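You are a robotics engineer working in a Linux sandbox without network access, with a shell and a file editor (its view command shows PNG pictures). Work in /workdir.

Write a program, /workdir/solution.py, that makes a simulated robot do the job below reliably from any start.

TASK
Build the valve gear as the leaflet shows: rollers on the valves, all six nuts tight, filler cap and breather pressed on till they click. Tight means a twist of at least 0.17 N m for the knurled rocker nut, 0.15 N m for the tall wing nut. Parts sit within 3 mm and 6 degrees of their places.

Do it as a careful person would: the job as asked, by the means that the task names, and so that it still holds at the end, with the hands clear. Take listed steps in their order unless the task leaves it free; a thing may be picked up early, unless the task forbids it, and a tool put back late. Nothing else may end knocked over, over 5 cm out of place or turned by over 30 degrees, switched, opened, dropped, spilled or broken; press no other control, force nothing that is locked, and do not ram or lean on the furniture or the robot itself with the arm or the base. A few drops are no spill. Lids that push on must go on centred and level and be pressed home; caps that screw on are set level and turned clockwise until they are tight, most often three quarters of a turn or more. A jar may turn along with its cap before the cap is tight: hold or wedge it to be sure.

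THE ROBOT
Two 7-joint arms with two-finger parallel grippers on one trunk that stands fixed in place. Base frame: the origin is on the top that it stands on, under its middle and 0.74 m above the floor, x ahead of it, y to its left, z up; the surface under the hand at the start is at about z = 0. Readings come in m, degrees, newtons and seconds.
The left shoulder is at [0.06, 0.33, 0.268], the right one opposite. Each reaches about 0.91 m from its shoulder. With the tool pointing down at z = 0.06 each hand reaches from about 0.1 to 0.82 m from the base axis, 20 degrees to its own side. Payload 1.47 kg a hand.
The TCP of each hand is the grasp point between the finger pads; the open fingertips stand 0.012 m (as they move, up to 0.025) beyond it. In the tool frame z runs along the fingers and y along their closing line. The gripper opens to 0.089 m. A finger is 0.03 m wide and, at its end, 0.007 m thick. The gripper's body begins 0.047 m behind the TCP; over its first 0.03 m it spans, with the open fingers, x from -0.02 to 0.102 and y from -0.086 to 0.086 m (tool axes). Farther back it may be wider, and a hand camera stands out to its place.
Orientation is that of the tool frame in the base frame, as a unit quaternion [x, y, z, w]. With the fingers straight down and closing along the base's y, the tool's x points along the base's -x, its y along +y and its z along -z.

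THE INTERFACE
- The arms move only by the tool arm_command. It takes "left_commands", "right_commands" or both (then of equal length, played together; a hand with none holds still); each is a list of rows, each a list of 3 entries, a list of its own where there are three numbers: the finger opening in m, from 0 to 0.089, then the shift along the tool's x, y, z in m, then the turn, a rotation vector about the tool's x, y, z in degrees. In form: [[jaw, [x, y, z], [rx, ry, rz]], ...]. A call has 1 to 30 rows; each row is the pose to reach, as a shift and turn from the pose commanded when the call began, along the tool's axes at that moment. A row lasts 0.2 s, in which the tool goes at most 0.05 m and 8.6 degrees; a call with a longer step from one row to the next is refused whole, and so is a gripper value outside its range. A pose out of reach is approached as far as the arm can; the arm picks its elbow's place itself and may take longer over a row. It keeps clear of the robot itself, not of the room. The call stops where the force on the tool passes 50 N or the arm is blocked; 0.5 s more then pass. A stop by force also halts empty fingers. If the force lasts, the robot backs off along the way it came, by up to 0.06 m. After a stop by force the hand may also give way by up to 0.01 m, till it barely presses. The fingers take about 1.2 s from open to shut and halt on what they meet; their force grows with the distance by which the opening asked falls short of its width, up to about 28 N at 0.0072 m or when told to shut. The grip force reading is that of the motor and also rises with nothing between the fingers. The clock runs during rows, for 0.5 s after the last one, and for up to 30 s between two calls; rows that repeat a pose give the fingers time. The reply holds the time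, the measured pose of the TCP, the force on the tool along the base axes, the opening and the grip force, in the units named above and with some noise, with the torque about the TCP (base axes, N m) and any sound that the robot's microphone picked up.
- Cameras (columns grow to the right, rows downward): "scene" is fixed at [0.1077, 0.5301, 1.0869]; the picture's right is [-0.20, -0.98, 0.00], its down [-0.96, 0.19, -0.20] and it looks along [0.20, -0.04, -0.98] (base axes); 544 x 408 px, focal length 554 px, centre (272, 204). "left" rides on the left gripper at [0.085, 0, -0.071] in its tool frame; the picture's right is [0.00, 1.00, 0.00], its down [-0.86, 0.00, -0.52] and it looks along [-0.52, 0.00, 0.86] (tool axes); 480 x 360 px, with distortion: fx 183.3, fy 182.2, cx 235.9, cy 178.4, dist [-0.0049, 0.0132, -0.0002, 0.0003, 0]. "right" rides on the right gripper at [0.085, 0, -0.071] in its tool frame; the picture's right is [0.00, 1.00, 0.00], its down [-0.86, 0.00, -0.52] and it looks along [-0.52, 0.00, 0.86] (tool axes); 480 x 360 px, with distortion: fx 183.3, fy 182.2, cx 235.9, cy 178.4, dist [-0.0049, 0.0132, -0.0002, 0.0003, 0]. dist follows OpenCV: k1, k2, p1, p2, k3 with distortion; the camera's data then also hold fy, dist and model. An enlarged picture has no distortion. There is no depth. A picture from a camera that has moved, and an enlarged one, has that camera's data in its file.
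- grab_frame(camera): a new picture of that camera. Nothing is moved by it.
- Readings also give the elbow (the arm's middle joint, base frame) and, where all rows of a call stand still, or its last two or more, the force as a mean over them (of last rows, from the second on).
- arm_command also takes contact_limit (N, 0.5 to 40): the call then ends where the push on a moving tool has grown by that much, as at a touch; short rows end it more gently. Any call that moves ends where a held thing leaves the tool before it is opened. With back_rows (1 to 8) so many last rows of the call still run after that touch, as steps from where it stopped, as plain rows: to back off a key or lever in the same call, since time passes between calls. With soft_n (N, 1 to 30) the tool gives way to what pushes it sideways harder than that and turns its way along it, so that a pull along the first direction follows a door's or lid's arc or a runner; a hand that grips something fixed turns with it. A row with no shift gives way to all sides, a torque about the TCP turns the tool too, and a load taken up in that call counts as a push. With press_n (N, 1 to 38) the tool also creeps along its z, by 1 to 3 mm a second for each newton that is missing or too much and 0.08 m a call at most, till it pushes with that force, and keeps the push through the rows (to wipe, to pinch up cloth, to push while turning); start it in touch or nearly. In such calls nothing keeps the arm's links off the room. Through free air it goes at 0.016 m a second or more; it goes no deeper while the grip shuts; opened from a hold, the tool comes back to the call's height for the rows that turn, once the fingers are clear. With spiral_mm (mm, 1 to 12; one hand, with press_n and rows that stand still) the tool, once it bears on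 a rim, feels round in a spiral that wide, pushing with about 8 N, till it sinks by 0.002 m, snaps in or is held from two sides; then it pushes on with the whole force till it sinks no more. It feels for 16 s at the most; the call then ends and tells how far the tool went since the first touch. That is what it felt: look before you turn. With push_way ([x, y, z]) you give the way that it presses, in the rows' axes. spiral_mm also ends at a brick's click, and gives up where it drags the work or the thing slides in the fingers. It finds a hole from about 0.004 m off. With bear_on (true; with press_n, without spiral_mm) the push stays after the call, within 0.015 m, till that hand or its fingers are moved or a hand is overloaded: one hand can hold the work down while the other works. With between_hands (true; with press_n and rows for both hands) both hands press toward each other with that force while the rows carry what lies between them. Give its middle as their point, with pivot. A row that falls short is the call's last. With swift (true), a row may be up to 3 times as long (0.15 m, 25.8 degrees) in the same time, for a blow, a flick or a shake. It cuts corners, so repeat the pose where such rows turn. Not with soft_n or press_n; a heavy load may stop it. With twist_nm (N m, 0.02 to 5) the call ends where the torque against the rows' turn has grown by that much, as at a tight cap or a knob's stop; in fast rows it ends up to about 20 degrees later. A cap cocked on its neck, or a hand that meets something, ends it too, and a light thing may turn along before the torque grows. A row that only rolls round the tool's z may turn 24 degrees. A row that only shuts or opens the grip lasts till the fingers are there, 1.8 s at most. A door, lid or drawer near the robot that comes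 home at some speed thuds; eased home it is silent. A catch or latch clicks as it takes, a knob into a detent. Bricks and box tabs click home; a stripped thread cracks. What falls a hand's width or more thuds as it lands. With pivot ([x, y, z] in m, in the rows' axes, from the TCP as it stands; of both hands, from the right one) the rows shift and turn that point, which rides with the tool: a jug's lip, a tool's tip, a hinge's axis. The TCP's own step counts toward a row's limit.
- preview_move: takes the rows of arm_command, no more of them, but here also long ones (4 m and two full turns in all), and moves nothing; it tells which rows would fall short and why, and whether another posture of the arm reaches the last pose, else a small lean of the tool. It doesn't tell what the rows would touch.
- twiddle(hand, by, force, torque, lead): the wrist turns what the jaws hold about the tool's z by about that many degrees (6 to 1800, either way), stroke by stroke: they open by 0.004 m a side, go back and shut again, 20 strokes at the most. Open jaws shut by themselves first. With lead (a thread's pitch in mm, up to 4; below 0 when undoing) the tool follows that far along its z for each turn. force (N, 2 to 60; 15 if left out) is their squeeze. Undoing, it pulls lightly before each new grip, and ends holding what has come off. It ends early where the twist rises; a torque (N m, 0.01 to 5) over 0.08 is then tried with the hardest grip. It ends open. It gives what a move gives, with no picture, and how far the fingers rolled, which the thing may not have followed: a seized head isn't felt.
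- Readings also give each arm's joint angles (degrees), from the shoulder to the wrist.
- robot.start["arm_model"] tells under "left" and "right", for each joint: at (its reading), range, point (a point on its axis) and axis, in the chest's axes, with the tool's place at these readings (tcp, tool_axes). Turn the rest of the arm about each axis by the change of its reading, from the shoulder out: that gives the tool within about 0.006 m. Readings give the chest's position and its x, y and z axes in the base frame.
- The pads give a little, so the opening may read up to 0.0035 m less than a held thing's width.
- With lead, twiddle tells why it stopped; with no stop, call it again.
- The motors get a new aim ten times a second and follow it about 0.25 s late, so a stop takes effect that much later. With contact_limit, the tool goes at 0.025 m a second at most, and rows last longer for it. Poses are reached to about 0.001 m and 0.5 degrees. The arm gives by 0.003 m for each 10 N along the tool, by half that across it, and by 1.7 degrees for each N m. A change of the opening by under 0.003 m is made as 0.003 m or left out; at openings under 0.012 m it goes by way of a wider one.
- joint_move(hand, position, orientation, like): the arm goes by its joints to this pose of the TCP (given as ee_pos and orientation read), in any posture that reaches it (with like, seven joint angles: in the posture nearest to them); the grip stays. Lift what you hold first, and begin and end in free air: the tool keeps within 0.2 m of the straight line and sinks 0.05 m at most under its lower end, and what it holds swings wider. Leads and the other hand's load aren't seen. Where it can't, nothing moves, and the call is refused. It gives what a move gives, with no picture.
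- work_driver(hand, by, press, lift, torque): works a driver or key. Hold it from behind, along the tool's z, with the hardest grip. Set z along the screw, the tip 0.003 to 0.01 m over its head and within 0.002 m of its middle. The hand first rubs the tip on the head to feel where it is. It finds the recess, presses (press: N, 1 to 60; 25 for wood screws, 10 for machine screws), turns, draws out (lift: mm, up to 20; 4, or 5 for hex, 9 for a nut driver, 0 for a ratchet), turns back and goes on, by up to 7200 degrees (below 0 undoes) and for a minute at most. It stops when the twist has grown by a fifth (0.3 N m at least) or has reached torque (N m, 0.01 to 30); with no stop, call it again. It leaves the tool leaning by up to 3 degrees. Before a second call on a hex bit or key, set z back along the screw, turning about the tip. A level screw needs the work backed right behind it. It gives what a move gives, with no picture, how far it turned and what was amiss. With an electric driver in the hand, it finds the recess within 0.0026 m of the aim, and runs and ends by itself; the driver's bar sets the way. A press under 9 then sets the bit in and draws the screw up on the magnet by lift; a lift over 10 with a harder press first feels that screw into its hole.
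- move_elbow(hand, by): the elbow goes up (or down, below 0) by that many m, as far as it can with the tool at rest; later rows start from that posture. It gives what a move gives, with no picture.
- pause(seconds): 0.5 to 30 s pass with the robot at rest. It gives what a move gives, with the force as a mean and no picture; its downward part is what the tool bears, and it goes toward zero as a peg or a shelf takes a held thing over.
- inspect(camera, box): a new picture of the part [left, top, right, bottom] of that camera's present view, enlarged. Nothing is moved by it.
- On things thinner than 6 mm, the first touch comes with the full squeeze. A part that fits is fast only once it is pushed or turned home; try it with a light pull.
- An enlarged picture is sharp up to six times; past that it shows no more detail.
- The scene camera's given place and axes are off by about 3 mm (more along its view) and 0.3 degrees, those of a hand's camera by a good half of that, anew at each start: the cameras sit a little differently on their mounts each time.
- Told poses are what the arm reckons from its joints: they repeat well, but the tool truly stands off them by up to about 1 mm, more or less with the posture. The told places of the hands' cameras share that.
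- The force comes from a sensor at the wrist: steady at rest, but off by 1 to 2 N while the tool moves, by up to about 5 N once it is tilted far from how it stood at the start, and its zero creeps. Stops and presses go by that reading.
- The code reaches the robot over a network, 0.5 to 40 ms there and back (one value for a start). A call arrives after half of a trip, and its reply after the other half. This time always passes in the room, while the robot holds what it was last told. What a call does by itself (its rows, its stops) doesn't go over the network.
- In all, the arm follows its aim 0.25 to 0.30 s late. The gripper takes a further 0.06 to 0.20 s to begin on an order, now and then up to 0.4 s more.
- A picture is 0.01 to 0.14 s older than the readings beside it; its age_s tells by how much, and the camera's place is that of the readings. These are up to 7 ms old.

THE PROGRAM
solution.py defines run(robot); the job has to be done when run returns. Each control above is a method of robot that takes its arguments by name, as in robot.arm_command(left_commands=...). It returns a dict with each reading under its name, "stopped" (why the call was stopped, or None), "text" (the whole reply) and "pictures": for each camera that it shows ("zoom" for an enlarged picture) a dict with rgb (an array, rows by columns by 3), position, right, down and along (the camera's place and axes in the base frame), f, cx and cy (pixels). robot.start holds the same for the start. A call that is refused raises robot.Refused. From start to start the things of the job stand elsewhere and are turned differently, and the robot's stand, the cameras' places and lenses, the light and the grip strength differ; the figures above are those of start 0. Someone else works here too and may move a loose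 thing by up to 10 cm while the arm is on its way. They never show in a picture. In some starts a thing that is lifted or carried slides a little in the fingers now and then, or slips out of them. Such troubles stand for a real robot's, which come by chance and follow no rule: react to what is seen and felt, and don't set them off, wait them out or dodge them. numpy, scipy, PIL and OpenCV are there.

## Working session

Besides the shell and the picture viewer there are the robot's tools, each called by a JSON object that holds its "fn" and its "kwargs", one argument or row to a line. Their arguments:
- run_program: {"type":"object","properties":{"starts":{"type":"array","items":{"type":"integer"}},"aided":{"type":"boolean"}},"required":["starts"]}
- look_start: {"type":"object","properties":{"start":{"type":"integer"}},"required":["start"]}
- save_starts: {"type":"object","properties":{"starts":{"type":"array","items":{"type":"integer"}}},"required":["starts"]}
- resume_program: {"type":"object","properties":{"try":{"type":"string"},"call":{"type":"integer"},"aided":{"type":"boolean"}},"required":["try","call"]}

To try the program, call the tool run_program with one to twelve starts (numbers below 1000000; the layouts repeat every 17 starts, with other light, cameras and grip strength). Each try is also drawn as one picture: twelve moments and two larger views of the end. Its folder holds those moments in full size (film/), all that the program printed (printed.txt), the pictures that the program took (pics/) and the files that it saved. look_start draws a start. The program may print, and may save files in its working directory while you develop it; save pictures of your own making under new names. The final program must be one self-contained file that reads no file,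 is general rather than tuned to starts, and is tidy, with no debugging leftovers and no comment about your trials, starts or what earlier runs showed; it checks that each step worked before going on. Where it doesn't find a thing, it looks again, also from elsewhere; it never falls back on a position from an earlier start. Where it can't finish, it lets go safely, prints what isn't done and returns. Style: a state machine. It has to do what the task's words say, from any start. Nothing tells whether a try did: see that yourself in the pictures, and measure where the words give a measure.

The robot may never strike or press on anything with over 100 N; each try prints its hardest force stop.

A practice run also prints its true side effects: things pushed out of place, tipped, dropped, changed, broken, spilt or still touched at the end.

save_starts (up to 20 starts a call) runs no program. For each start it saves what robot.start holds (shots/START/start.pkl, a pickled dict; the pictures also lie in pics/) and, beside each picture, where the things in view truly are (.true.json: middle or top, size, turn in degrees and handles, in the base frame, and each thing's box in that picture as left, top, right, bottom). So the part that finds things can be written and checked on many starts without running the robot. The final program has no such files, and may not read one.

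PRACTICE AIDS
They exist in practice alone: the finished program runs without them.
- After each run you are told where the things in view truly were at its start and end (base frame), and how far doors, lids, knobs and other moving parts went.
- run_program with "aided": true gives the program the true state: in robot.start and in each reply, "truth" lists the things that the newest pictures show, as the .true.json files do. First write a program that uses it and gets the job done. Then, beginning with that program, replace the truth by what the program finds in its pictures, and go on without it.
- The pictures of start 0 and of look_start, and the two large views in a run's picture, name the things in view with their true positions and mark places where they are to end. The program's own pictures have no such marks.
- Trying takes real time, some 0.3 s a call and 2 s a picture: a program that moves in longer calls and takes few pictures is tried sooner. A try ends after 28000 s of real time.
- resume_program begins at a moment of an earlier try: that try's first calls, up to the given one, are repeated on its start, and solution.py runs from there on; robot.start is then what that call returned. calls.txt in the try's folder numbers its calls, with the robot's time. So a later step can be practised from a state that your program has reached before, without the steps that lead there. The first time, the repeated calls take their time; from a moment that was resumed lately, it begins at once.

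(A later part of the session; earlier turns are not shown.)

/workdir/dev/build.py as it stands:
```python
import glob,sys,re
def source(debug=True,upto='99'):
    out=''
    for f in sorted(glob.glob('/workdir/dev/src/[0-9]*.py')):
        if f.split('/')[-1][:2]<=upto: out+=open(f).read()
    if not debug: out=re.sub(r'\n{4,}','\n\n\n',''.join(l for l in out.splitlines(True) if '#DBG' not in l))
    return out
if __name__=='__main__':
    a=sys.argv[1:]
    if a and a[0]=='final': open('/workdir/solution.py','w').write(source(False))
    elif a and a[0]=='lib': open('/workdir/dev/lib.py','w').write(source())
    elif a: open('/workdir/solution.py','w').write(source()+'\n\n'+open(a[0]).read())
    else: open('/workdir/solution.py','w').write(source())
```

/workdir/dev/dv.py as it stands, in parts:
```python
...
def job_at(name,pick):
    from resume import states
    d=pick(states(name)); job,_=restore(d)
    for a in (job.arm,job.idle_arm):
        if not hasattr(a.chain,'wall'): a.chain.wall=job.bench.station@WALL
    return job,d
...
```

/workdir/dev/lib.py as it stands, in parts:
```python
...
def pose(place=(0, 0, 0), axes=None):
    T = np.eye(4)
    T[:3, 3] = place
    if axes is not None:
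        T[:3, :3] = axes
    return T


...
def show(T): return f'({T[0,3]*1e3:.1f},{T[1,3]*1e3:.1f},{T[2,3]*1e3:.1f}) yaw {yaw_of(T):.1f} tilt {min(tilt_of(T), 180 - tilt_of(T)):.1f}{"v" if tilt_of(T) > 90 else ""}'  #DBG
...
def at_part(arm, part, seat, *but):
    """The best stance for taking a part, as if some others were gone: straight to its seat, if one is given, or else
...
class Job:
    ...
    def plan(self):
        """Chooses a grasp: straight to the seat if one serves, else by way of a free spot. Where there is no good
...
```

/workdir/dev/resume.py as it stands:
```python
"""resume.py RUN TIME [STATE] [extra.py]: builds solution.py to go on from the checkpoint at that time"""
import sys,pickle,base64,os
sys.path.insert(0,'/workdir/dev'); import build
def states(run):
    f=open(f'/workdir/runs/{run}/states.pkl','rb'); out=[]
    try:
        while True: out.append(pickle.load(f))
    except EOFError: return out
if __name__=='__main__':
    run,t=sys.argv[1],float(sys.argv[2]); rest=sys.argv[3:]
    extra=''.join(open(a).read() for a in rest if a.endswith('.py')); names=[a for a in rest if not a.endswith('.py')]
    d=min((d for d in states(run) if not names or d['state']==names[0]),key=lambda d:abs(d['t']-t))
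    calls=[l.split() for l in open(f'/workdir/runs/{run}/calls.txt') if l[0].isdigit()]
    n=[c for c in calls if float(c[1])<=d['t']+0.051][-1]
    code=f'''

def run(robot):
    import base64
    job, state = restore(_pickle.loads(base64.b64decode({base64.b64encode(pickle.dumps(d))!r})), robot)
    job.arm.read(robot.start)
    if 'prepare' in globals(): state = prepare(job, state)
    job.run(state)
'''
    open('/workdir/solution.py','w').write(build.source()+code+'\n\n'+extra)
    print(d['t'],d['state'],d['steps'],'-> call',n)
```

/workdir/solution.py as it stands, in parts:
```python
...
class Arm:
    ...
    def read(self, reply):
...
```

```bash
cd /workdir; cat dev/src/60_plan.py
```

```text
# ---------------------------------------------------------------- choosing how to take a part and put it down

STEEPEST = 58  # how far the tool may lean
MARGINS = ((6, 3, 0.0), (4, 1, 0.4), (2, 0, 1.0))  # the gaps (mm) inside and outside the open fingers, and their cost
OFFSETS = np.array([0, -4, 4, -8, 8, -12, 12, -18, 18, -27, 27, -34, 34]) * MM  # along a grip, from its middle
PITCHES = np.array([tool_down(0, pitch) for pitch in np.arange(0, 360, 11.25)])


@dataclass
class Stance:
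    """A pose of the tool at a part, the opening with which the fingers come or go, and how awkward it all is.
    For taking a part: also the tool's pose in the part's frame, the width there, and whether it suits the seat."""
    T: np.ndarray
    opening: float
    cost: float
    G: np.ndarray = None
    width: float = 0.0
    to_seat: bool = False
    doubt: float = 0.0  # the share of the cost that is the grasp's own
    bend: int = 0  # -1 if it is best taken with the wrist flipped
    pull: np.ndarray = None  # for dragging a part: the shift


def lean_of(tools):
    return np.degrees(np.arccos(np.clip(-tools[..., 2, 2], -1, 1)))


def lifted(tools, heights):
    """Tool poses raised at right angles to their closing lines, so that what is between the pads stays there."""
    up = unit(Z - tools[..., 2:3, 1] * tools[..., :3, 1])
    tools = tools.copy()
    tools[..., :3, 3] += up * np.expand_dims(heights / up[..., 2], -1)
    return tools


def corners(shape, T):
    low, high = shape.cloud.min(0), shape.cloud.max(0)
    return carry(T, list(itertools.product(*zip(low, high))))


def likenesses(kind, T):
    """All poses in which a part stands as it does at T."""
    return [centred(kind.shape, T @ twin @ turned, carry(T, kind.shape.centre))
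            for twin in (UPRIGHT, *kind.twins) for turned in (ALL_ROUND if kind.spins else [UPRIGHT])]


def tidied(kind, T):
    """The same pose with the part's z as high as its twins allow and, if it is round, its y level."""
    T = max((centred(kind.shape, T @ twin, carry(T, kind.shape.centre)) for twin in (UPRIGHT, *kind.twins)),
            key=lambda twin: round(twin[2, 2], 3))
    return T @ turn(Z, np.degrees(np.arctan2(-T[2, 1], -T[2, 0]))) if kind.is_round and abs(T[2, 2]) < 0.999 else T


def nearest_likeness(kind, target, T):
    """The pose, of those in which a part stands as at target, to which it turns least from T."""
    twins = [centred(kind.shape, target @ twin, carry(target, kind.shape.centre)) for twin in (UPRIGHT, *kind.twins)]
    if kind.spins:
        twins = [pose(twin[:3, 3], swung(T[:3, 2], twin[:3, 2])[:3, :3] @ T[:3, :3]) for twin in twins]
    return min(twins, key=lambda twin: span(spin_of(twin @ inverse(T))))


def sits(kind, T, seat):
    """Whether a part at T is in its place."""
    seat, centre = nearest_likeness(kind, seat, T), kind.shape.centre
    return span(carry(T, centre), carry(seat, centre)) < 0.003 and span(spin_of(T @ inverse(seat))) < 6


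def is_on_stud(part, seat):
    """Whether a part is a nut that is on the stud of its seat already."""
    return seat is not None and part.kind.torque > 0 and span(part.T[:2, 3], seat[:2, 3]) < 0.003 and tilt_of(part.T) < 12


def lies_on(upper, lower):
    """Whether lifting the lower part would lift the upper one."""
    cloud = carry(upper.T, upper.shape.cloud)
    return any(lower.shape.solids.at(shift(z=z) @ lower.T).distance(cloud).min() < -2 * MM for z in (0.006, 0.014, 0.03))


@lru_cache(maxsize=None)
def faces(shape, grip, way):
    """Points between the two faces that a grip pinches, and points at which the part is wider than that."""
    frame = pose(np.array(grip.middle) * MM) @ grip.ways[way]
    grid, across = carry(frame, box_of_shifts((50, 0, 50), 1)), frame[:3, 1] * MM
    within, beyond = ([shape.solids.distance(grid + side * (grip.width / 2 + more) * across) < 0 for side in (-1, 1)]
                      for more in (-0.15, 1.3))
    return grid[within[0] & within[1]], np.vstack([grid[beyond[0] | beyond[1]][::3], 10 * Z + 10])


def bite(tools, points, width):
    """For each tool pose, how far inside the pads' outline the innermost of the points lies."""
    x, z = (tools[:, :3, k] @ points.T - (tools[:, :3, k] * tools[:, :3, 3]).sum(1)[:, None] for k in (0, 2))
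    return np.minimum(0.015 - np.abs(x), fingertip(width) - z).max(1)


def grasps(part, grip, way, skew, relief):
    """Yields, for each margin, the tool poses at which the pads pinch a part one way, as deep as the things round it
    allow; the same in the frame of the part, which shutting turns by skew; their costs; and the opening."""
    frame, width = part.T @ pose(np.array(grip.middle) * MM) @ grip.ways[way], grip.width * MM
    tools = frame @ PITCHES @ shift(z=grip.depth * MM - fingertip(width))
    tools = tools[lean_of(tools) < STEEPEST]
    along = min(frame[:3, 0], frame[:3, 2], key=lambda axis: abs(axis[2]))
    pitch = np.degrees(np.arccos(np.minimum(1, np.abs(tools[:, :3, 2] @ frame[:3, :3]).max(1))))
    prior = (grip.cost + np.abs(OFFSETS)[:, None] / 0.015 + lean_of(tools) / 50 + pitch / 80 + abs(skew) / 12).ravel()
    pivots = frame[:3, 3] + np.outer(OFFSETS, along)
    turns = np.repeat([pose(pivot) @ turn(Z, skew) @ pose(-pivot) for pivot in pivots], len(tools), 0)
    nominal = np.concatenate([pose(offset * along) @ tools for offset in OFFSETS])
    pinched, wider = (carry(part.T, points) for points in faces(part.shape, grip, way))
    i = np.nonzero(bite(nominal, pinched, width) > 2 * MM)[0]
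    for clearance, leeway, cost in MARGINS:
        opening = min(round(grip.width + 2 * clearance + 0.6 * abs(skew)), 88)
        points = gripper_points(opening, round(grip.width))
        rise = np.maximum(0, relief.rise(turns[i] @ nominal[i], points, leeway) + 0.8 * MM)
        tools = lifted(nominal[i], rise)
        depth, turned = bite(tools, pinched, width), turns[i] @ tools
        inmost = ((corners(part.shape, part.T) - tools[:, None, :3, 3]) @ tools[:, :3, 2:3]).min((1, 2))
        fine = (depth > 2 * MM) & (bite(tools, wider, width) < -MM) & (inmost > -0.04)
        for height in (0.0, 0.006, 0.015):
            fine[fine] = relief.rise(lifted(turned[fine], height), points, leeway) < 0
        costs = prior[i] + cost + rise / 0.02 + 6 * np.maximum(0, 1 - depth / 0.007) ** 2
        if fine.any():
            yield turned[fine], inverse(part.T) @ tools[fine], costs[fine], opening * MM


def settlings(part, G, width):
    """The ways to let a part go over the bench, squarely or askew, for each tool pose G in the part's frame:
    their costs, the directions in the part's frame that then point up, and the heights of its centre."""
    shape, back, angles = part.shape, -G[:, :3, 2], np.radians(np.arange(0, 85, 12))[:, None]
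    own = shape.solids.hulls().reshape(-1, 3) - shape.centre
    hand = carry_all(G, gripper(round(width / MM) + 12, round(width / MM)).hulls().reshape(-1, 3)) - shape.centre
    found, urge = [], 5 * (1 + part.moves)
    for rest, twin in itertools.product(part.kind.rests, (UPRIGHT, *part.kind.twins)):
        up = np.tile((rest @ twin)[2, :3], (len(G), 1))
        up = unit(back * (1, 1, 0) + 1e-6 * X) if part.kind.is_round and abs(rest[2, 2]) < 0.5 else up
        aside = unit(back - (back * up).sum(1)[:, None] * up + 1e-6 * np.roll(up, 1, 1))
        ups = np.cos(angles) * up[:, None] + np.sin(angles) * aside[:, None]
        height, lean = -(ups @ own.T).min(2), np.degrees(np.arccos(np.clip((ups * back[:, None]).sum(2), -1, 1)))
        drop = np.maximum(0, 1.5 * MM - (ups @ hand.transpose(0, 2, 1)).min(2) - height)
        weight = height + 0.25 * height[:, :1] * np.cos(angles.T)  # how high its weight is, to be on the safe side
        may_topple = np.cumsum(np.diff(weight, append=0) < 0, 1) * angles.T > 0
        cost = (urge * (tilt_of(rest) / 90 + 3 * may_topple) + (np.degrees(angles.T) / 24) ** 2 + drop / 0.003
                + np.abs(height - height[:, :1]) / 0.008 + lean / 100 + 100 * (lean > STEEPEST + 8))
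        found.append((cost, ups, height + drop))
    return [np.concatenate(arrays, 1) for arrays in zip(*found)]


def suits_seat(kind, grip, G):
    """Which tool poses in a part's frame leave the tool upright enough to fit the part, or square where it may not lean."""
    lean = np.min([lean_of(twin @ G) for twin in (UPRIGHT, *kind.twins)], 0)
    is_square = (lean < 1) & (np.linalg.norm(G[:, :2, 3] / MM - grip.middle[:2], axis=1) < 1)
    return (grip.cost < 1) & (lean < kind.slant if kind.slant else is_square)


def easiest(arm, stances, path_of):
    """Yields the stances that the arm can take along a path of poses, the least awkward first."""
    waiting, ready = sorted(stances, key=lambda s: s.cost), []
    while waiting or ready:
        if ready and (not waiting or ready[0].cost < waiting[0].cost + 0.7):
            yield ready.pop(0)
            continue
        batch, waiting = waiting[:32], waiting[32:]
        postures, strains = arm.chain.postures([path_of(s) for s in batch], arm.q, arm.bend)
        for s, cost, q in zip(batch, 0.7 * strains + effort(arm.q, postures, arm.bend), postures):
            s.cost, s.bend = s.cost + cost, -int(q[5] < 0)
        ready = sorted(ready + [s for s, strain in zip(batch, strains) if strain < HARD], key=lambda s: s.cost)


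def first_reached(arm, stances):
    return next((s for s in itertools.islice(stances, 40) if arm.reaches(s.T, s.opening)), None)


def like_failed(bench, tools):
    """The cost of tool poses for being like those that have not worked."""
    return sum(2 * np.maximum(0, 1 - np.linalg.norm((tools - failed) * (1, 1, 1, 10), axis=(1, 2)) / 0.6)
               for failed in bench.failed_tools)


def options(arm, part, relief, to_seat):
    """For each way that the tool can point, the best stances for taking a part to its seat and to a free spot."""
    kind, best = part.kind, {}
    ways = [(grip, k) for grip in kind.grips for k, way in enumerate(grip.ways) if abs(part.T[2] @ way[:, 1]) < 0.5]
    skews = [0] if kind.is_round and abs(part.T[2, 2]) > 0.7 else [0, -15, 15, -30, 30]
    for (grip, way), skew in itertools.product(ways, skews):
        for tools, G, costs, opening in grasps(part, grip, way, skew, relief):
            costs += 2 * np.maximum(0, 1 - arm.chain.off_foot(tools) / 0.02) ** 2
            costs += like_failed(arm.bench, tools)
            routes = {True: costs + 100 * ~(suits_seat(kind, grip, G) & (to_seat and not skew)),
                      False: costs + 3 + settlings(part, G, grip.width * MM)[0].min(1)}
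            for (direct, total), i in itertools.product(routes.items(), range(len(tools))):
                key = (grip, direct, *np.round(tools[i, :3, :3], 2).ravel())
                if total[i] < (best[key].cost if key in best else 100):
                    best[key] = Stance(tools[i], opening, total[i], G[i], grip.width * MM, direct, costs[i])
    return best.values()


def at_part(arm, part, seat, *but):
    """The best stance for taking a part, as if some others were gone: straight to its seat, if one is given, or else
    to a free spot; or None."""
    relief = Relief(arm.bench.solids(part, *but))

    def serving(stances):
        ready = []
        for s in stances:
            while ready and ready[0].cost < s.cost + 0.7:
                yield ready.pop(0)
            there = at_seat(arm, part.kind, seat, s.G, s.width, relief) if s.to_seat else s
            if there:
                s.cost, s.bend = s.cost + s.to_seat * min(0.7 * there.cost, 2.5), there.bend
                ready = sorted(ready + [s], key=lambda s: s.cost)
        yield from ready

    stances = options(arm, part, relief, seat is not None)
    return first_reached(arm, serving(easiest(arm, stances, lambda s: pick_path(part, seat, s.T))))


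def pick_path(part, seat, tool):
    """The poses that taking a part leads the tool through; a nut that is on its stud is screwed on from there."""
    strokes = seat_path(part.kind, tool)[2:] if is_on_stud(part, seat) else []
    return [shift(z=0.03) @ lifted(tool, 0.015), tool, *strokes]


def seat_path(kind, tool):
    """The poses that fitting takes the tool through: over the work, down and, if it has to screw, round and up."""
    strokes = [tool @ turn(Z, a) for a in (60, 120, 180)] + [shift(z=0.03) @ tool @ HALF_TURN]
    return [shift(z=0.07) @ tool, tool] + (strokes if kind.torque else [])


def at_seat(arm, kind, seat, G, width, relief, slack=MM):
    """The best stance for fitting a part that is held at G (the tool's pose in the part's frame), or None."""
    tools, stances = shift(z=kind.fall) @ np.array(likenesses(kind, seat)) @ G, {}
    for clearance, leeway, cost in ((2, 0, 0.9), (4, 0, 0.5), (2, 2, 0.4), (4, 2, 0.0)):
        opening = round(width / MM) + 2 * clearance
        rise = relief.rise(tools, gripper_points(opening, round(width / MM)), kind.leeway + leeway)
        costs = cost + np.maximum(0, rise) / MM
        for i in np.nonzero((rise < slack) & (lean_of(tools) < kind.slant + 4))[0]:
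            if i not in stances or costs[i] < stances[i].cost:
                stances[i] = Stance(tools[i], opening * MM, costs[i])
    return next(easiest(arm, stances.values(), lambda s: seat_path(kind, s.T)), None)


def crowding(bench, part, spots):
    """How hard a part would be to take from each spot, for the things round it and the robot itself; and its room."""
    solids, spots = bench.solids(part), spots * (1, 1, 0)
    room = np.min([solids.distance(spots + height * Z) for height in (0.003, 0.06)], 0) - min(part.shape.reach, 0.05)
    to_foot, to_mast = (np.linalg.norm(spots - place, axis=1) for place in (bench.feet[0], 0))
    return ((np.maximum(0, 0.05 - room) / 0.04) ** 2 + np.maximum(0, 0.23 - to_foot) / 0.05
            + np.maximum(0, 0.22 - to_mast) / 0.05 + np.maximum(0, -spots[:, 1]) / 0.1), room


def free_spots(bench, part, shun):
    """Places on the bare bench and their costs: best near the part and not crowded, but away from those to shun."""
    spots = carry(bench.station, box_of_shifts((200, 280, 0), 10)) * (1, 1, 0)
    costs, room = crowding(bench, part, spots)
    costs += np.linalg.norm(spots - part.centre, axis=1) / 0.4
    costs += sum(3 * np.maximum(0, 1 - np.linalg.norm(spots - place, axis=1) / 0.16) for place in shun)
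    chosen, is_open = [], room > -0.01
    while len(chosen) < 24 and is_open.any():
        chosen.append(np.argmin(costs + 100 * ~is_open))
        is_open &= np.linalg.norm(spots - spots[chosen[-1]], axis=1) > 0.025
    return spots[chosen], costs[chosen]


def at_rest(arm, seat, shun):
    """The best stance for letting the part in the fingers go over a free spot, as near to upright as may be; or None.
    A long part that is bound for a seat has to lie where a leaning hand can take it."""
    part, G, width = arm.load, inverse(arm.hold), round(arm.held_width / MM)
    relief, (spots, spot_costs) = Relief(arm.bench.solids(part)), free_spots(arm.bench, part, shun)
    (costs,), (ups,), (heights,) = settlings(part, G[None], arm.held_width)
    points, stances = np.hstack([gripper_points(width + 12, width), columns(carry(arm.hold, part.shape.cloud[::3]))]), []
    for k in np.argsort(costs)[:12]:
        turns = [centred(part.shape, turned @ swung(ups[k], Z), (heights[k] + MM) * Z) @ G for turned in ALL_ROUND[::2]]
        tools = np.concatenate([pose(spot) @ turns for spot in spots])
        total = costs[k] + np.repeat(spot_costs, len(turns)) + like_failed(arm.bench, tools)
        stances += [Stance(tools[i], (width + 12) * MM, total[i]) for i in np.nonzero(relief.rise(tools, points, 8) < 0)[0]]
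    stances = easiest(arm, stances, lambda s: [shift(z=0.06) @ s.T, s.T])
    if seat is None or not part.kind.homes:
        return first_reached(arm, stances)
    tried = []
    for s in itertools.islice(stances, 400):
        if all(span((s.T - other.T) * (1, 1, 1, 10)) > 0.7 for other in tried) and arm.reaches(s.T, s.opening):
            onward = at_part(arm, replace(part, T=arm.bench.levelled(part.shape, s.T @ arm.hold)), seat, part)
            s.cost += onward.cost if onward else 100
            tried.append(s)
            if len(tried) > 24 or onward and onward.to_seat:
                break
    return min(tried, key=lambda s: s.cost, default=None)


def pulls_into_open(bench, part, relief):
    """The shifts along the bench, the best first, that take a part to a less crowded place and meet nothing."""
    pulls = np.array([(bench.station @ turned)[:3, 0] * (length, length, 0) for turned in ALL_ROUND
                      for length in (0.03, 0.05, 0.08, 0.12, 0.16)])
    costs = crowding(bench, part, part.centre + np.vstack([pulls, np.zeros(3)]))[0]
    costs, found = costs[:-1] + np.linalg.norm(pulls, axis=1) / 0.15 - costs[-1], []
    for pull in pulls[np.argsort(costs)[:np.sum(costs < 0)]]:
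        way = np.array([pose(share * pull) @ part.T for share in np.linspace(0, 1, 16)])
        rises = np.maximum(0, relief.rise(way, columns(part.shape.cloud), -2))
        if (rises.max() < rises[0] + 3 * MM and bench.covers(part.centre + [pull + 0.03 * unit(pull)])[0]
                and all(angle(pull, other) > 20 for other in found)):
            found.append(pull)
    return found


def touches(count=2500):
    """Tool poses, leaning all ways, in which the shut fingertips rest on the origin; and how poor a touch each is."""
    draw = np.random.default_rng(0)
    angles = draw.normal(0, (20, 20, 14), (count, 3)) * (draw.random((count, 3)) < 0.55)
    tools = np.array([tool_down(90 * i + yaw, pitch) @ turn(X, roll) for i, (yaw, pitch, roll) in enumerate(angles)])
    tips = carry_all(tools, np.array([(x, y, fingertip(0)) for x in (-0.013, 0.013) for y in (-0.005, 0.005)]))
    is_low = tips[..., 2:] < tips[..., 2:].min(1, keepdims=True) + MM
    weights = is_low * draw.random((count, 4, 1)) ** 3
    tools[:, :3, 3] = -(tips * weights).sum(1) / weights.sum(1)
    off_middle = np.linalg.norm((tips * is_low).sum(1) / is_low.sum(1) + tools[:, :3, 3], axis=1)
    return tools, lean_of(tools) / 40 + 1 / is_low.sum((1, 2)) + off_middle / 0.012


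def at_drag(arm, part):
    """The best stance for setting the shut fingertips on a part and drawing it towards the open; or None."""
    bench, cloud, points = arm.bench, carry(part.T, part.shape.cloud), gripper_points(0, 0)
    relief, own, stances = Relief(bench.solids(part)), Relief(part.shape.solids.at(part.T)), []
    tips, priors = touches()
    for (rank, pull), ahead in itertools.product(enumerate(pulls_into_open(bench, part, relief)[:4]), (0.35, 0.7, 0, -0.6)):
        over, way = part.centre + ahead * part.shape.reach * unit(pull) + 0.03 * Z, unit(pull)
        tools = pose(cloud[np.linalg.norm(cloud - over, axis=1).argmin()], bench.station[:3, :3]) @ tips
        tools[:, 2, 3] += np.maximum(0, own.rise(tools, points, 0))
        i = np.argsort(priors)
        i = i[relief.rise(tools[i], points, 1) < -MM][:150]
        steps = np.arange(0.006, span(pull) + 0.003, 0.006)
        free, roomy = (np.array([relief.rise(pose(step * way) @ tools[i], points, leeway) < -MM for step in steps])
                       for leeway in (1, 5))
        lengths = 0.006 * free.cumprod(0).sum(0)
        costs = (priors[i] + 0.4 * rank + abs(ahead - 0.35) + 3 * (1 - lengths / span(pull)) - roomy.mean(0)
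                 + 2 * np.maximum(0, 1 - arm.chain.off_foot(tools[i]) / 0.02) ** 2 + like_failed(bench, tools[i]))
        stances += [Stance(T, 0.0, cost, pull=length * way) for T, cost, length in zip(tools[i], costs, lengths)
                    if length > 0.02]
    return first_reached(arm, easiest(arm, stances, drag_path))


def drag_path(stance):
    return [shift(z=0.05) @ stance.T, stance.T, pose(stance.pull) @ stance.T]
```

```bash
cd /workdir; cat > /tmp/prep.py <<'E'
def prepare(job, state):
    job.arm.aim = job.arm.T
    return state
E
python3 dev/resume.py 037_start134 1930 FIT /tmp/prep.py; python3 -c "import ast;ast.parse(open('solution.py').read())"
```

```text
1930.5 FIT 3 -> call ['725', '1930.5', 's', 'arm_command']
```

{"fn": "resume_program", "kwargs": {
  "try": "037_start134",
  "call": 733,
  "aided": true
}}

```text
start 134: the program ran to its end; ended at 2201 s after 154 calls; force stops 0; side effects: none; picture: runs/038_start134/film.png
truly, at the start (base frame, m): pushrod middle [0.326, 0.331, 0.039], turned -90.0 degrees; rocker arm middle [0.277, 0.749, 0.015], turned -124.0 degrees; pushrod middle [0.326, 0.291, 0.039], turned -90.0 degrees; rocker arm middle [0.136, 0.668, 0.01], turned -16.0 degrees; pushrod middle [0.326, 0.251, 0.039], turned -90.0 degrees; rocker arm middle [0.051, 0.749, 0.01], turned -149.0 degrees; pushrod middle [0.326, 0.211, 0.039], turned -90.0 degrees; rocker arm middle [0.349, 0.811, 0.01], turned -153.0 degrees; pushrod guide middle [0.187, 0.388, 0.005], turned 121.0 degrees; pushrod guide middle [0.48, 0.504, 0.005], turned -70.0 degrees; cork gasket middle [0.45, 0.678, 0.014], turned -90.0 degrees; clear rocker cover middle [0.45, 0.318, 0.043], turned -90.0 degrees; knurled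 rocker nut middle [0.168, 0.529, 0.008], turned -139.0 degrees; knurled rocker nut middle [0.024, 0.616, 0.008], turned -53.0 degrees; knurled rocker nut middle [0.39, 0.491, 0.008], turned 26.0 degrees; knurled rocker nut middle [0.373, 0.697, 0.008], turned -13.0 degrees
truly, at the end (base frame, m): pushrod middle [0.315, 0.553, 0.049], turned 55.0 degrees; rocker arm middle [0.29, 0.553, 0.088], turned -90.0 degrees; pushrod middle [0.315, 0.513, 0.049], turned 37.0 degrees; rocker arm middle [0.29, 0.473, 0.088], turned -90.0 degrees; pushrod middle [0.314, 0.473, 0.049], turned -159.0 degrees; rocker arm middle [0.291, 0.433, 0.088], turned -90.0 degrees; pushrod middle [0.315, 0.432, 0.049], turned 44.0 degrees; rocker arm middle [0.291, 0.513, 0.088], turned -90.0 degrees; pushrod guide middle [0.316, 0.533, 0.055], turned 90.0 degrees; pushrod guide middle [0.314, 0.452, 0.055], turned 90.0 degrees; cork gasket middle [0.29, 0.492, 0.052], turned -90.0 degrees; clear rocker cover middle [0.29, 0.492, 0.097], turned -90.0 degrees; knurled rocker nut middle [0.29, 0.433, 0.101], turned -171.0 degrees; knurled rocker nut middle [0.29, 0.473, 0.101], turned 173.0 degrees; knurled rocker nut middle [0.29, 0.553, 0.101], turned -96.0 degrees; knurled rocker nut middle [0.29, 0.513, 0.101], turned -18.0 degrees
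```

```bash
cd /workdir; cut -c1-230 runs/038_start134/log.txt | grep -v "  stroke\|  nip" | head -40; cat runs/038_start134/printed.txt
```

```text
1944 cpu2 FIT 3 wing nut
  true [  0.3 -35.9 -17.6] yaw -36 tilt 0/0.3
  hold 800 <(289.1,588.5,80.0) yaw 29.9 tilt 0.4 m61 e0.40 t0.70> [-0.6  0.1  0.1] [ 0.1 -0.1  0.1] <(283.6,585.1,75.6) yaw 29.5 tilt 3.7 m105 e0.58 t0.76> [-7.   0.3  4.5] [-0.  -3.4  0.4]
  head <(290.2,493.2,-0.0) yaw -0.2 tilt 0.1 m19 e0.45 t0.38> [-0.1  0.6 -0. ] error 1.4
  lowered to 21.6 [-0.4 -0.1 -0.4] [-0.03, -0.06, -0.02] stopped in row 3 (left hand): the force 
  spiral_mm to 4.5 stopped in row 5 (left hand): it sank and bears again, or is held from two sides; the commanded pose is now the measured one [-0.5  0.3 -0.1]
  true [ -0. -36. -18.] yaw -36 tilt 0/0.2
  hold 807 <(289.4,588.5,80.5) yaw 29.7 tilt 0.3 m59 e0.39 t0.70> [-0.6 -0.   0. ] [ 0.1 -0.1  0.1] <(282.8,585.3,74.7) yaw 30.2 tilt 4.1 m103 e0.58 t0.76> [-8.  -0.5  5.9] [ 0.4 -3.9 -0.4]
  head <(289.6,493.1,-0.0) yaw -0.1 tilt 0.0 m62 e0.48 t0.40> [-0.6  0.5 -0. ] error 7.1
  true [ -0.2 -35.6 -17.5] yaw -36 tilt 0/0.2
  hold 809 <(290.4,588.5,80.1) yaw 30.0 tilt 0.3 m104 e0.56 t0.78> [ 0.1  0.1 -0.1] [-0.   0.1  0.1] <(290.7,588.7,80.5) yaw 29.8 tilt 0.3 m104 e0.57 t0.78> [ 0.4  0.1 -0.4] [-0.1  0.2  0.3]
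  head <(290.5,492.9,0.2) yaw -0.1 tilt 0.1 m21 e0.41 t0.41> [0.2 0.3 0.2] error 0.7
  lowered to 14.4 [-0.8 -0.6 -1. ] [0.08, -0.02, -0.01] stopped in row 7 (left hand): the force 
  spiral_mm to 3.8 stopped in row 5 (left hand): it sank and bears again, or is held from two sides; the commanded pose is now the measured one [-0.9  0.   0.2]
1972 cpu4 FASTEN 3 wing nut
2116 cpu4 CHECK 3 wing nut
  check [896] <(290.2,588.7,58.5) yaw 4.4 tilt 0.1 m114 e0.74 t0.69> [-0.2  0.1  0.1] [ -0.4 -35.6   4.1] yaw -10 tilt 0/0.0
2116 cpu4 CHOOSE 2 
2116 cpu4 MEASURE 2 breather
2116 cpu4 PLAN 2 breather
  plan seat (368.1,583.9,46.3) yaw 47.8 tilt 0.5v G (0.0,0.0,46.0) yaw 45.0 tilt 0.0v w 0.027 open 0.031 1.3 1.4
2116 cpu5 PICK 2 breather
  swing (290.5,588.4,203.1) yaw 3.5 tilt 2.8v [ -11.    6.  -42.  115. -174.  -58.  128.] -> (368.1,583.9,91.3) yaw 47.8 tilt 0.5v [-39. -12.   0. 135.   0.  57.   8.] 2
  pre-grasp 903 <(368.8,585.1,0.7) yaw 2.9 tilt 0.5 m205 e0.86 t0.97> [0.4 1.  0.4]
  gripped 0.0248 [-0.1 -0.5 -0.1] [-0.2  0.3 -0.2]
  true 
  hold 910 <(368.5,585.5,55.9) yaw 2.9 tilt 0.4 m138 e0.57 t0.92> [-0.3 -0.2  0.4] [ 0.  -0.1 -0. ] <(367.2,584.5,54.3) yaw 3.1 tilt 1.1 m148 e0.59 t0.94> [-1.8 -0.5  2.1] [ 0.9 -0.3 -0.1]
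2136 cpu6 FIT 2 breather
  true 
  hold 914 <(290.0,440.6,134.4) yaw -15.3 tilt 0.1 m180 e0.70 t0.94> [-0.1  0.2 -0. ] [ 0.  -0.1 -0. ] <(289.9,440.5,134.4) yaw -15.2 tilt 0.3 m180 e0.70 t0.94> [-0.3  0.2 -0.1] [-0.  -0.4 -0.1]
  head <(290.1,492.2,-0.1) yaw -0.0 tilt 0.1 m63 e0.41 t0.52> [-0.1 -0.4 -0.1] error 0.6
  lowered to 1.8 [ 0.2 -0.5 -0.1] [0.14, -0.06, -0.01] stopped in row 11 (left hand): the force
2148 cpu6 FASTEN 2 breather
  press 15 0.3 165.0 [-6.3  0.  14.4] snap
2155 cpu6 CHECK 2 breather
  check [921] <(291.2,440.9,119.7) yaw -14.9 tilt 0.3 m191 e0.80 t0.96> [1.1 0.3 1.3] 
2155 cpu6 CHOOSE 1 
2155 cpu6 MEASURE 1 filler cap
2155 cpu6 PLAN 1 filler cap
  preview (256.3,282.4,48.6) yaw -150.5 tilt 0.2v left hand would fall short: row 1 (row 1: the arm would meet the robot's body; short by 0.032 m and 25.0 degrees; another posture of the arm reaches the last pose)
```

```bash
cd /workdir; tail -8 runs/038_start134/log.txt | cut -c1-200; cat > /tmp/a.py <<'E'
from dv import *
job,d=job_at('037_start134',lambda S:[s for s in S if s['t']>=2047 and s['state']=='MEASURE'][0])
b=job.bench; arm=job.arm
arm.reaches=lambda T,o: True
p=job.part
for xyz in ((.3015,.5992,.0134),(.3105,.6006,.0062)):
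    p.T=pose(xyz,p.T[:3,:3]); p.measured=True
    for sb in (0,1):
        p.setbacks=sb; t=time.process_time()
        g=at_part(arm,p,job.seat); print('grasp',g and (show(g.T),show(g.G),g.width,g.opening,g.to_seat,round(g.doubt,1),round(g.cost,1)))
        print(job.plan(), time.process_time()-t)
E
./py /tmp/a.py
```

```text
  head <(290.2,492.0,-0.1) yaw -0.1 tilt 0.0 m-50 e0.40 t0.39> [-0.  -0.6 -0.1] error 0.3
  lowered to 1.3 [-0.7 -0.3  0.2] [0.12, 0.0, -0.01] stopped in row 11 (left hand): the force
2192 cpu9 FASTEN 1 filler cap
  press 15 -0.1 159.0 [-2.4 -3.4 13.5] snap
2200 cpu9 CHECK 1 filler cap
  check [952] <(289.6,493.1,129.9) yaw 89.6 tilt 0.3 m224 e0.81 t1.00> [-0.6  0.5 -0.5] 
2200 cpu9 CHOOSE 0 
2200 cpu9 FINISH 0 
grasp ('(266.5,622.0,23.0) yaw 89.4 tilt 12.1v', '(-7.7,16.2,38.5) yaw 168.8 tilt 90.0', 0.077, 0.088, False, np.float64(4.8), np.float64(13.2))
  plan drag (239.2,618.7,43.8) yaw 123.1 tilt 0.0v [-0.14   0.081 -0.   ] grasp 4.8 0.3
State.DRAG 5.131304332
grasp ('(266.5,622.0,23.0) yaw 89.4 tilt 12.1v', '(-7.7,16.2,38.5) yaw 168.8 tilt 90.0', 0.077, 0.088, False, np.float64(4.8), np.float64(13.2))
  plan drag (239.2,618.7,43.8) yaw 123.1 tilt 0.0v [-0.14   0.081 -0.   ] grasp 4.8 0.3
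State.DRAG 3.8503639979999997
grasp None
  plan drag (246.6,619.7,37.6) yaw -163.8 tilt 14.9v [-0.14   0.081 -0.   ] grasp None 0.9
State.DRAG 2.875496032000001
grasp None
  plan drag (246.6,619.7,37.6) yaw -163.8 tilt 14.9v [-0.14   0.081 -0.   ] grasp None 0.9
State.DRAG 3.708016734000001
```

```bash
cd /workdir; g() { sed -n "$2,$3p" runs/037_start$1/log.txt | grep -v "^known\|  swing\|CHOOSE\|IDENTIFY [0-9]\|  head <\|RECOVER" | cut -c1-230; }; g 140 262 300; echo; g 132 476 505
```

```text
  hold 440 <(49.2,590.5,55.0) yaw 7.6 tilt 0.2 m90 e0.67 t0.93> [-0.1 -0.4  0.2] [-0.   0.1 -0. ] <(49.2,590.4,54.7) yaw 7.5 tilt 1.5 m96 e0.70 t0.95> [-0.1 -0.4  0.4] [-0.1  1.7  0.1]
640 cpu103 FIT 10 knurled nut
TROUBLE FIT the arm fell short by 0.035 m: None
  holding 0.022  (239.6,382.7,230.8) yaw -135.0 tilt 0.3v
647 cpu104 FIT 10 knurled nut
  true [-1.2 -0.6  0.1] yaw -120 tilt 1/0.4
  hold 446 <(240.3,382.6,199.5) yaw 0.4 tilt 0.4 m83 e0.58 t0.96> [-0.2 -0.  -0. ] [-0.   0.1  0. ] <(239.2,381.7,200.6) yaw -0.1 tilt 1.6 m86 e0.60 t0.97> [ 1.3  0.1 -1.1] [-0.7  1.5  0.5]
  true [0.5 1.1 0.3] yaw -120 tilt 0/0.0
  hold 459 <(239.8,382.3,112.1) yaw -104.5 tilt 0.1 m99 e0.69 t0.97> [0.2 0.5 0.2] [0.  0.1 0. ] <(239.9,382.1,111.6) yaw -104.5 tilt 1.2 m102 e0.71 t0.98> [-0.   0.5  0.8] [0.3 1.1 0. ]
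  lowered to 6.8 [ 0.4 -0.1  1.1] [0.03, -0.04, 0.01] stopped in row 9 (left hand): the force 
663 cpu105 FASTEN 10 knurled nut
  twiddle (239.6,382.1,131.3) yaw 94.9 tilt 0.1v 5.5 150.0 None  0.0344
  twiddle (240.1,381.7,130.9) yaw 143.0 tilt 0.7v 5.1 84.0 the arm has no room for the strokes  0.0228
  caught (240.1,381.7,130.9) yaw 143.0 tilt 0.6v [ 0.1 -0.1  0.2]
  caught (240.1,381.7,130.9) yaw 143.0 tilt 0.6v [ 0.3 -0.2  0.2]
  caught (240.1,381.7,130.9) yaw 143.0 tilt 0.6v [ 0.1 -0.1  0.3]
  caught (240.1,381.7,130.9) yaw 143.0 tilt 0.6v [ 0.2 -0.1  0. ]
TROUBLE FASTEN the fingers are caught
784 cpu105 MEASURE 10 knurled nut
  examined knurled nut [479, 481] <(240.0,382.8,101.6) yaw -3.5 tilt 2.7 m165 e0.80 t0.65> from (240.3,382.1,100.7) yaw -104.5 tilt 0.1
  third view 484 <(239.5,382.8,102.1) yaw -122.1 tilt 1.2 m250 e0.77 t0.70>
794 cpu108 PLAN 10 knurled nut
  plan seat (239.9,382.6,133.0) yaw -17.1 tilt 0.0v G (0.0,0.0,31.0) yaw 105.0 tilt 0.0v w 0.022 open 0.034 0.0 2.0
794 cpu109 PICK 10 knurled nut
  pre-grasp 487 <(240.6,382.5,102.0) yaw -122.1 tilt 0.0 m100 e0.70 t0.96> [ 0.7 -0.1 -0. ]
  gripped 0.0228 [-0.5 -2.8  0.4] [ 0.1 -0.3  0.9]
807 cpu109 FASTEN 10 knurled nut
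  twiddle (239.8,382.9,132.3) yaw 162.8 tilt 0.5v 6.1 540.0 None  0.0348
  twiddle (240.1,382.5,129.5) yaw 162.9 tilt 0.5v 3.3 540.0 None  0.0344
  twiddle (238.7,382.5,127.7) yaw 162.9 tilt 0.3v 1.5 540.0 None  0.0344
  twiddle (239.5,383.1,126.8) yaw -113.1 tilt 0.4v 0.6 308.0 the twist at the wrist rose to the torque asked for  0.0344
958 cpu109 CHECK 10 knurled nut

  press 15 -0.4 159.4 [-6.2 -4.  12.3] snap
1970 cpu146 CHECK 2 breather
  check [841] <(290.4,439.7,119.3) yaw -45.9 tilt 0.6 m185 e0.74 t0.97> [-0.  -0.5  0.8] 
1970 cpu146 MEASURE 1 filler cap
  examined knurled nut [843, 845] <(251.3,276.0,39.7) yaw -90.0 tilt 68.3 m64 e0.18 t1.00> from (239.4,287.0,35.6) yaw 114.3 tilt 76.5v
   recognised [843, 845] 50 knurled nut <(246.2,258.1,19.4) yaw 4.4 tilt 44.5 m62 e0.14 t0.99> d nut:62
1976 cpu150 PLAN 1 filler cap
  preview (278.5,267.6,49.1) yaw -173.6 tilt 0.4v left hand would fall short: row 1 (row 1: the arm would meet the robot's body; short by 0.005 m and 4.0 degrees; another posture of the arm reaches the last pose)
  plan seat (278.5,267.6,49.1) yaw -173.6 tilt 0.4v G (0.0,-0.0,27.6) yaw -180.0 tilt 0.0v w 0.0374 open 0.049 0.0 0.8
1976 cpu151 PICK 1 filler cap
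  pre-grasp 848 <(278.3,266.9,21.8) yaw 5.9 tilt 0.4 m221 e0.82 t0.97> [-0.2 -0.5  0.3]
TROUBLE PICK the fingers were stopped 0.027 m short of the filler cap
1989 cpu151 MEASURE 1 filler cap
  examined filler cap [854, 859] <(278.7,267.1,22.0) yaw -6.3 tilt 0.3 m445 e0.80 t0.99> from (278.3,266.9,21.8) yaw 5.9 tilt 0.4
1996 cpu153 PLAN 1 filler cap
  plan seat (278.7,267.3,49.6) yaw 98.7 tilt 0.3v G (0.0,-0.0,27.6) yaw 105.0 tilt 0.0v w 0.0374 open 0.049 0.0 1.9
1996 cpu153 PICK 1 filler cap
  pre-grasp 864 <(278.2,268.2,21.9) yaw -5.9 tilt 0.3 m222 e0.82 t0.98> [-0.5  1.  -0.1]
  gripped 0.0381 [-0.3 -1.2 -0.6] [-0.3 -0.5 -0.1]
  true 
  hold 871 <(278.4,268.2,76.7) yaw -5.8 tilt 0.3 m112 e0.72 t0.65> [-0.2 -0.1  0.8] [-0. -0. -0.] <(278.5,267.4,75.9) yaw -5.7 tilt 1.0 m116 e0.73 t0.66> [-1.  -0.1  1.6] [-0.2 -0.7 -0.2]
2014 cpu154 FIT 1 filler cap
  true 
  hold 875 <(290.9,492.0,143.9) yaw 44.7 tilt 0.4 m176 e0.74 t0.88> [-0.4 -0.2  0.3] [-0.  0. -0.] <(292.0,491.1,142.6) yaw 44.5 tilt 1.2 m180 e0.73 t0.90> [-1.9 -0.4  1.7] [-0.3 -1.1  0.2]
```

```bash
cd /workdir; awk '$1>=639 && $1<=660' runs/037_start140/trace.txt | cut -c1-260 | head -12; echo ...; awk '$1>=700 && $1<=790' runs/037_start140/trace.txt | cut -c1-420 | head -16; echo; awk '$1>=1976 && $1<=1990' runs/037_start132/trace.txt | cut -c1-420
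```

```text
639.5 674 l n10 {'contact_limit': 12} (48.6,591.0,61.4) yaw -127.8 tilt 0.3v w0.022 F[0.0, -0.1, -0.3] T[0.01, 0.0, 0.0] q[-119, -25, 33, 170, 24, 34, 123] 
640.5 675 l n2  (48.8,590.3,86.3) yaw -127.8 tilt 0.3v w0.022 F[0.1, -0.3, -0.3] T[0.05, 0.03, 0.0] q[-118, -31, 31, 168, 24, 41, 123] 
643.0 679 l n4  (48.4,590.7,199.7) yaw -127.8 tilt 0.1v w0.022 F[0.1, 0.0, -0.1] T[0.0, 0.02, 0.0] q[-119, -46, 24, 157, 18, 68, 123] 
644.7 681 l n0 joint_move [-93. -91.  34. 151.  38. 114. 149.] (239.9,382.3,255.6) yaw -135.0 tilt 0.4v w0.022 F[0.1, -0.1, 0.2] T[0.02, 0.04, 0.0] q[-92, -90, 34, 152, 38, 113, 150] 
646.4 683 l n4  (239.6,382.7,230.9) yaw -135.0 tilt 0.3v w0.022 F[-0.2, -0.4, -0.2] T[0.06, -0.02, 0.01] q[-125, -114, 31, 151, 45, 138, 122] the left upper arm leant on something, up to 19 N
647.4 684 l n2  (239.6,382.7,230.8) yaw -135.0 tilt 0.3v w0.022 F[-0.3, -0.4, 0.0] T[0.06, -0.03, 0.0] q[-125, -114, 31, 151, 45, 138, 122] the left upper arm leant on something, up to 20 N
650.2 688 l n0 joint_move [-104.  -96.   38.  135.   46.  122.   69.] (311.5,356.8,292.8) yaw 141.9 tilt 8.0v w0.022 F[-0.3, -0.1, 0.1] T[0.01, -0.03, 0.0] q[-90, -85, 42, 137, 41, 111, 80] the left upper arm leant on something, up to 20 N
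651.6 689 l n0 joint_move [-96. -99.  41. 153.  46. 116.  48.] (263.4,375.9,228.7) yaw 124.5 tilt 2.2v w0.022 F[-0.1, -0.2, 0.2] T[0.03, 0.0, 0.0] q[-92, -95, 41, 153, 45, 113, 51] 
652.9 691 l n2  (240.2,383.0,200.2) yaw 120.1 tilt 0.3v w0.022 F[0.1, -0.1, -0.1] T[0.02, 0.02, 0.01] q[-83, -92, 41, 161, 43, 106, 50] 
653.9 691 l n2  (239.5,383.5,195.7) yaw 120.1 tilt 0.3v w0.022 F[0.0, -0.2, 0.0] T[0.04, 0.01, 0.01] q[-82, -92, 41, 162, 44, 106, 50] 
654.9 693 l n2  (240.4,383.3,195.8) yaw 120.1 tilt 0.3v w0.022 F[0.0, 0.1, -0.1] T[0.0, 0.01, 0.0] q[-82, -92, 42, 162, 44, 106, 50] 
658.7 696 l n16 {'contact_limit': 4} (239.5,382.5,143.6) yaw 120.1 tilt 0.2v w0.022 F[-0.2, 0.1, 0.0] T[-0.01, -0.01, 0.0] q[-83, -103, 53, 168, 56, 110, 47] 
...
722.6 741 l n2  (239.6,382.0,132.4) yaw 94.9 tilt 0.1v w0.0344 F[0.1, -0.2, 0.0] T[0.04, 0.02, 0.0] q[-85, -109, 56, 169, 60, 114, 20] 
776.0 775 l n2  (240.0,381.7,130.9) yaw 143.0 tilt 0.6v w0.03 F[0.1, -0.3, 0.1] T[0.06, 0.03, 0.0] q[-83, -106, 57, 169, 60, 112, 70] 
777.0 776 l n2  (240.1,381.7,130.9) yaw 143.0 tilt 0.6v w0.03 F[0.2, 0.0, 0.3] T[0.0, 0.03, 0.0] q[-82, -105, 57, 169, 59, 110, 71] 
777.7 776 l n13 {'contact_limit': 8} (240.1,381.7,130.9) yaw 143.0 tilt 0.6v w0.03 F[0.1, -0.1, 0.2] T[0.02, 0.03, 0.0] q[-82, -105, 57, 169, 59, 110, 71] stops so far: 1 | stopped in row 1 (left hand): the arm was blocked (arm near the robot's body); the commanded pose is now the measured one
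778.7 776 l n2  (240.1,381.7,130.9) yaw 143.0 tilt 0.6v w0.03 F[0.2, 0.0, 0.2] T[0.01, 0.03, 0.0] q[-82, -105, 57, 169, 59, 110, 71] stops so far: 1
779.4 777 l n13 {'contact_limit': 12} (240.1,381.7,130.9) yaw 143.0 tilt 0.6v w0.03 F[0.3, -0.2, 0.2] T[0.03, 0.05, -0.01] q[-82, -105, 57, 169, 59, 110, 71] stops so far: 2 | stopped in row 1 (left hand): the arm was blocked (arm near the robot's body); the commanded pose is now the measured one
780.4 777 l n2  (240.1,381.7,130.9) yaw 143.0 tilt 0.6v w0.03 F[0.2, 0.0, 0.2] T[0.0, 0.04, 0.0] q[-82, -105, 57, 169, 59, 110, 71] stops so far: 2
781.1 778 l n13 {'contact_limit': 18} (240.1,381.7,130.9) yaw 143.0 tilt 0.6v w0.03 F[0.1, -0.1, 0.3] T[0.02, 0.03, 0.0] q[-82, -105, 57, 169, 59, 110, 71] stops so far: 3 | stopped in row 1 (left hand): the arm was blocked (arm near the robot's body); the commanded pose is now the measured one
782.1 778 l n2  (240.1,381.7,130.9) yaw 143.0 tilt 0.6v w0.03 F[0.1, -0.1, 0.2] T[0.03, 0.01, 0.0] q[-82, -105, 57, 169, 59, 110, 71] stops so far: 3
782.8 779 l n13 {'contact_limit': 25} (240.1,381.7,130.9) yaw 143.0 tilt 0.6v w0.03 F[0.2, -0.1, 0.0] T[0.02, 0.04, 0.0] q[-82, -105, 57, 169, 59, 110, 71] stops so far: 4 | stopped in row 1 (left hand): the arm was blocked (arm near the robot's body); the commanded pose is now the measured one
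783.5 779 l n10 {'contact_limit': 10} (240.1,381.7,130.9) yaw 143.0 tilt 0.6v w0.03 F[0.2, -0.1, 0.2] T[0.02, 0.03, 0.0] q[-82, -105, 57, 169, 59, 110, 71] stops so far: 5 | stopped in row 1 (left hand): the arm was blocked (arm near the robot's body); the commanded pose is now the measured one
784.2 779 l n10 {'contact_limit': 25} (240.1,381.7,130.9) yaw 143.0 tilt 0.6v w0.03 F[0.0, -0.1, 0.3] T[0.02, 0.0, 0.0] q[-82, -105, 57, 169, 59, 110, 71] stops so far: 6 | stopped in row 1 (left hand): the arm was blocked (arm near the robot's body); the commanded pose is now the measured one
786.0 781 l n5  (271.2,364.8,223.5) yaw 143.1 tilt 6.2v w0.04 F[-0.2, -0.2, -0.1] T[0.03, -0.03, 0.0] q[-90, -89, 40, 155, 48, 112, 72] stops so far: 6
788.9 783 l n10  (280.3,314.9,199.2) yaw 94.0 tilt 22.9v w0.04 F[0.0, 0.1, 0.1] T[-0.02, 0.01, 0.0] q[-74, -86, 60, 143, 40, 109, 47] stops so far: 6

1982.7 1796 l n11  (278.8,268.3,94.1) yaw -173.5 tilt 0.5v w0.0492 F[-0.5, -0.8, -0.6] T[0.16, -0.05, 0.01] q[-25, -52, 49, 171, 45, 59, 169] 
1983.5 1797 l n2  (279.0,268.1,94.1) yaw -173.6 tilt 0.5v w0.0492 F[-0.5, -0.8, -0.6] T[0.15, -0.05, 0.01] q[-25, -52, 49, 171, 45, 59, 169] 
1985.7 1799 l n10 {'contact_limit': 5} (278.5,267.9,76.0) yaw -173.6 tilt 0.5v w0.0488 F[-0.5, -1.2, -0.8] T[0.22, -0.06, 0.02] q[-17, -43, 43, 174, 39, 48, 175] 
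1986.7 1800 l n11 {'contact_limit': 5} (278.6,267.9,76.2) yaw -173.6 tilt 0.5v w0.0488 F[-0.5, -1.2, -0.8] T[0.2, -0.06, 0.02] q[-17, -43, 43, 174, 39, 48, 175] 
1989.2 1801 l n10 {'contact_limit': 10} (278.6,267.4,116.2) yaw -173.7 tilt 0.3v w0.0492 F[-0.3, -1.1, -0.9] T[0.19, -0.03, 0.02] q[-27, -59, 48, 169, 44, 66, 168] 
```

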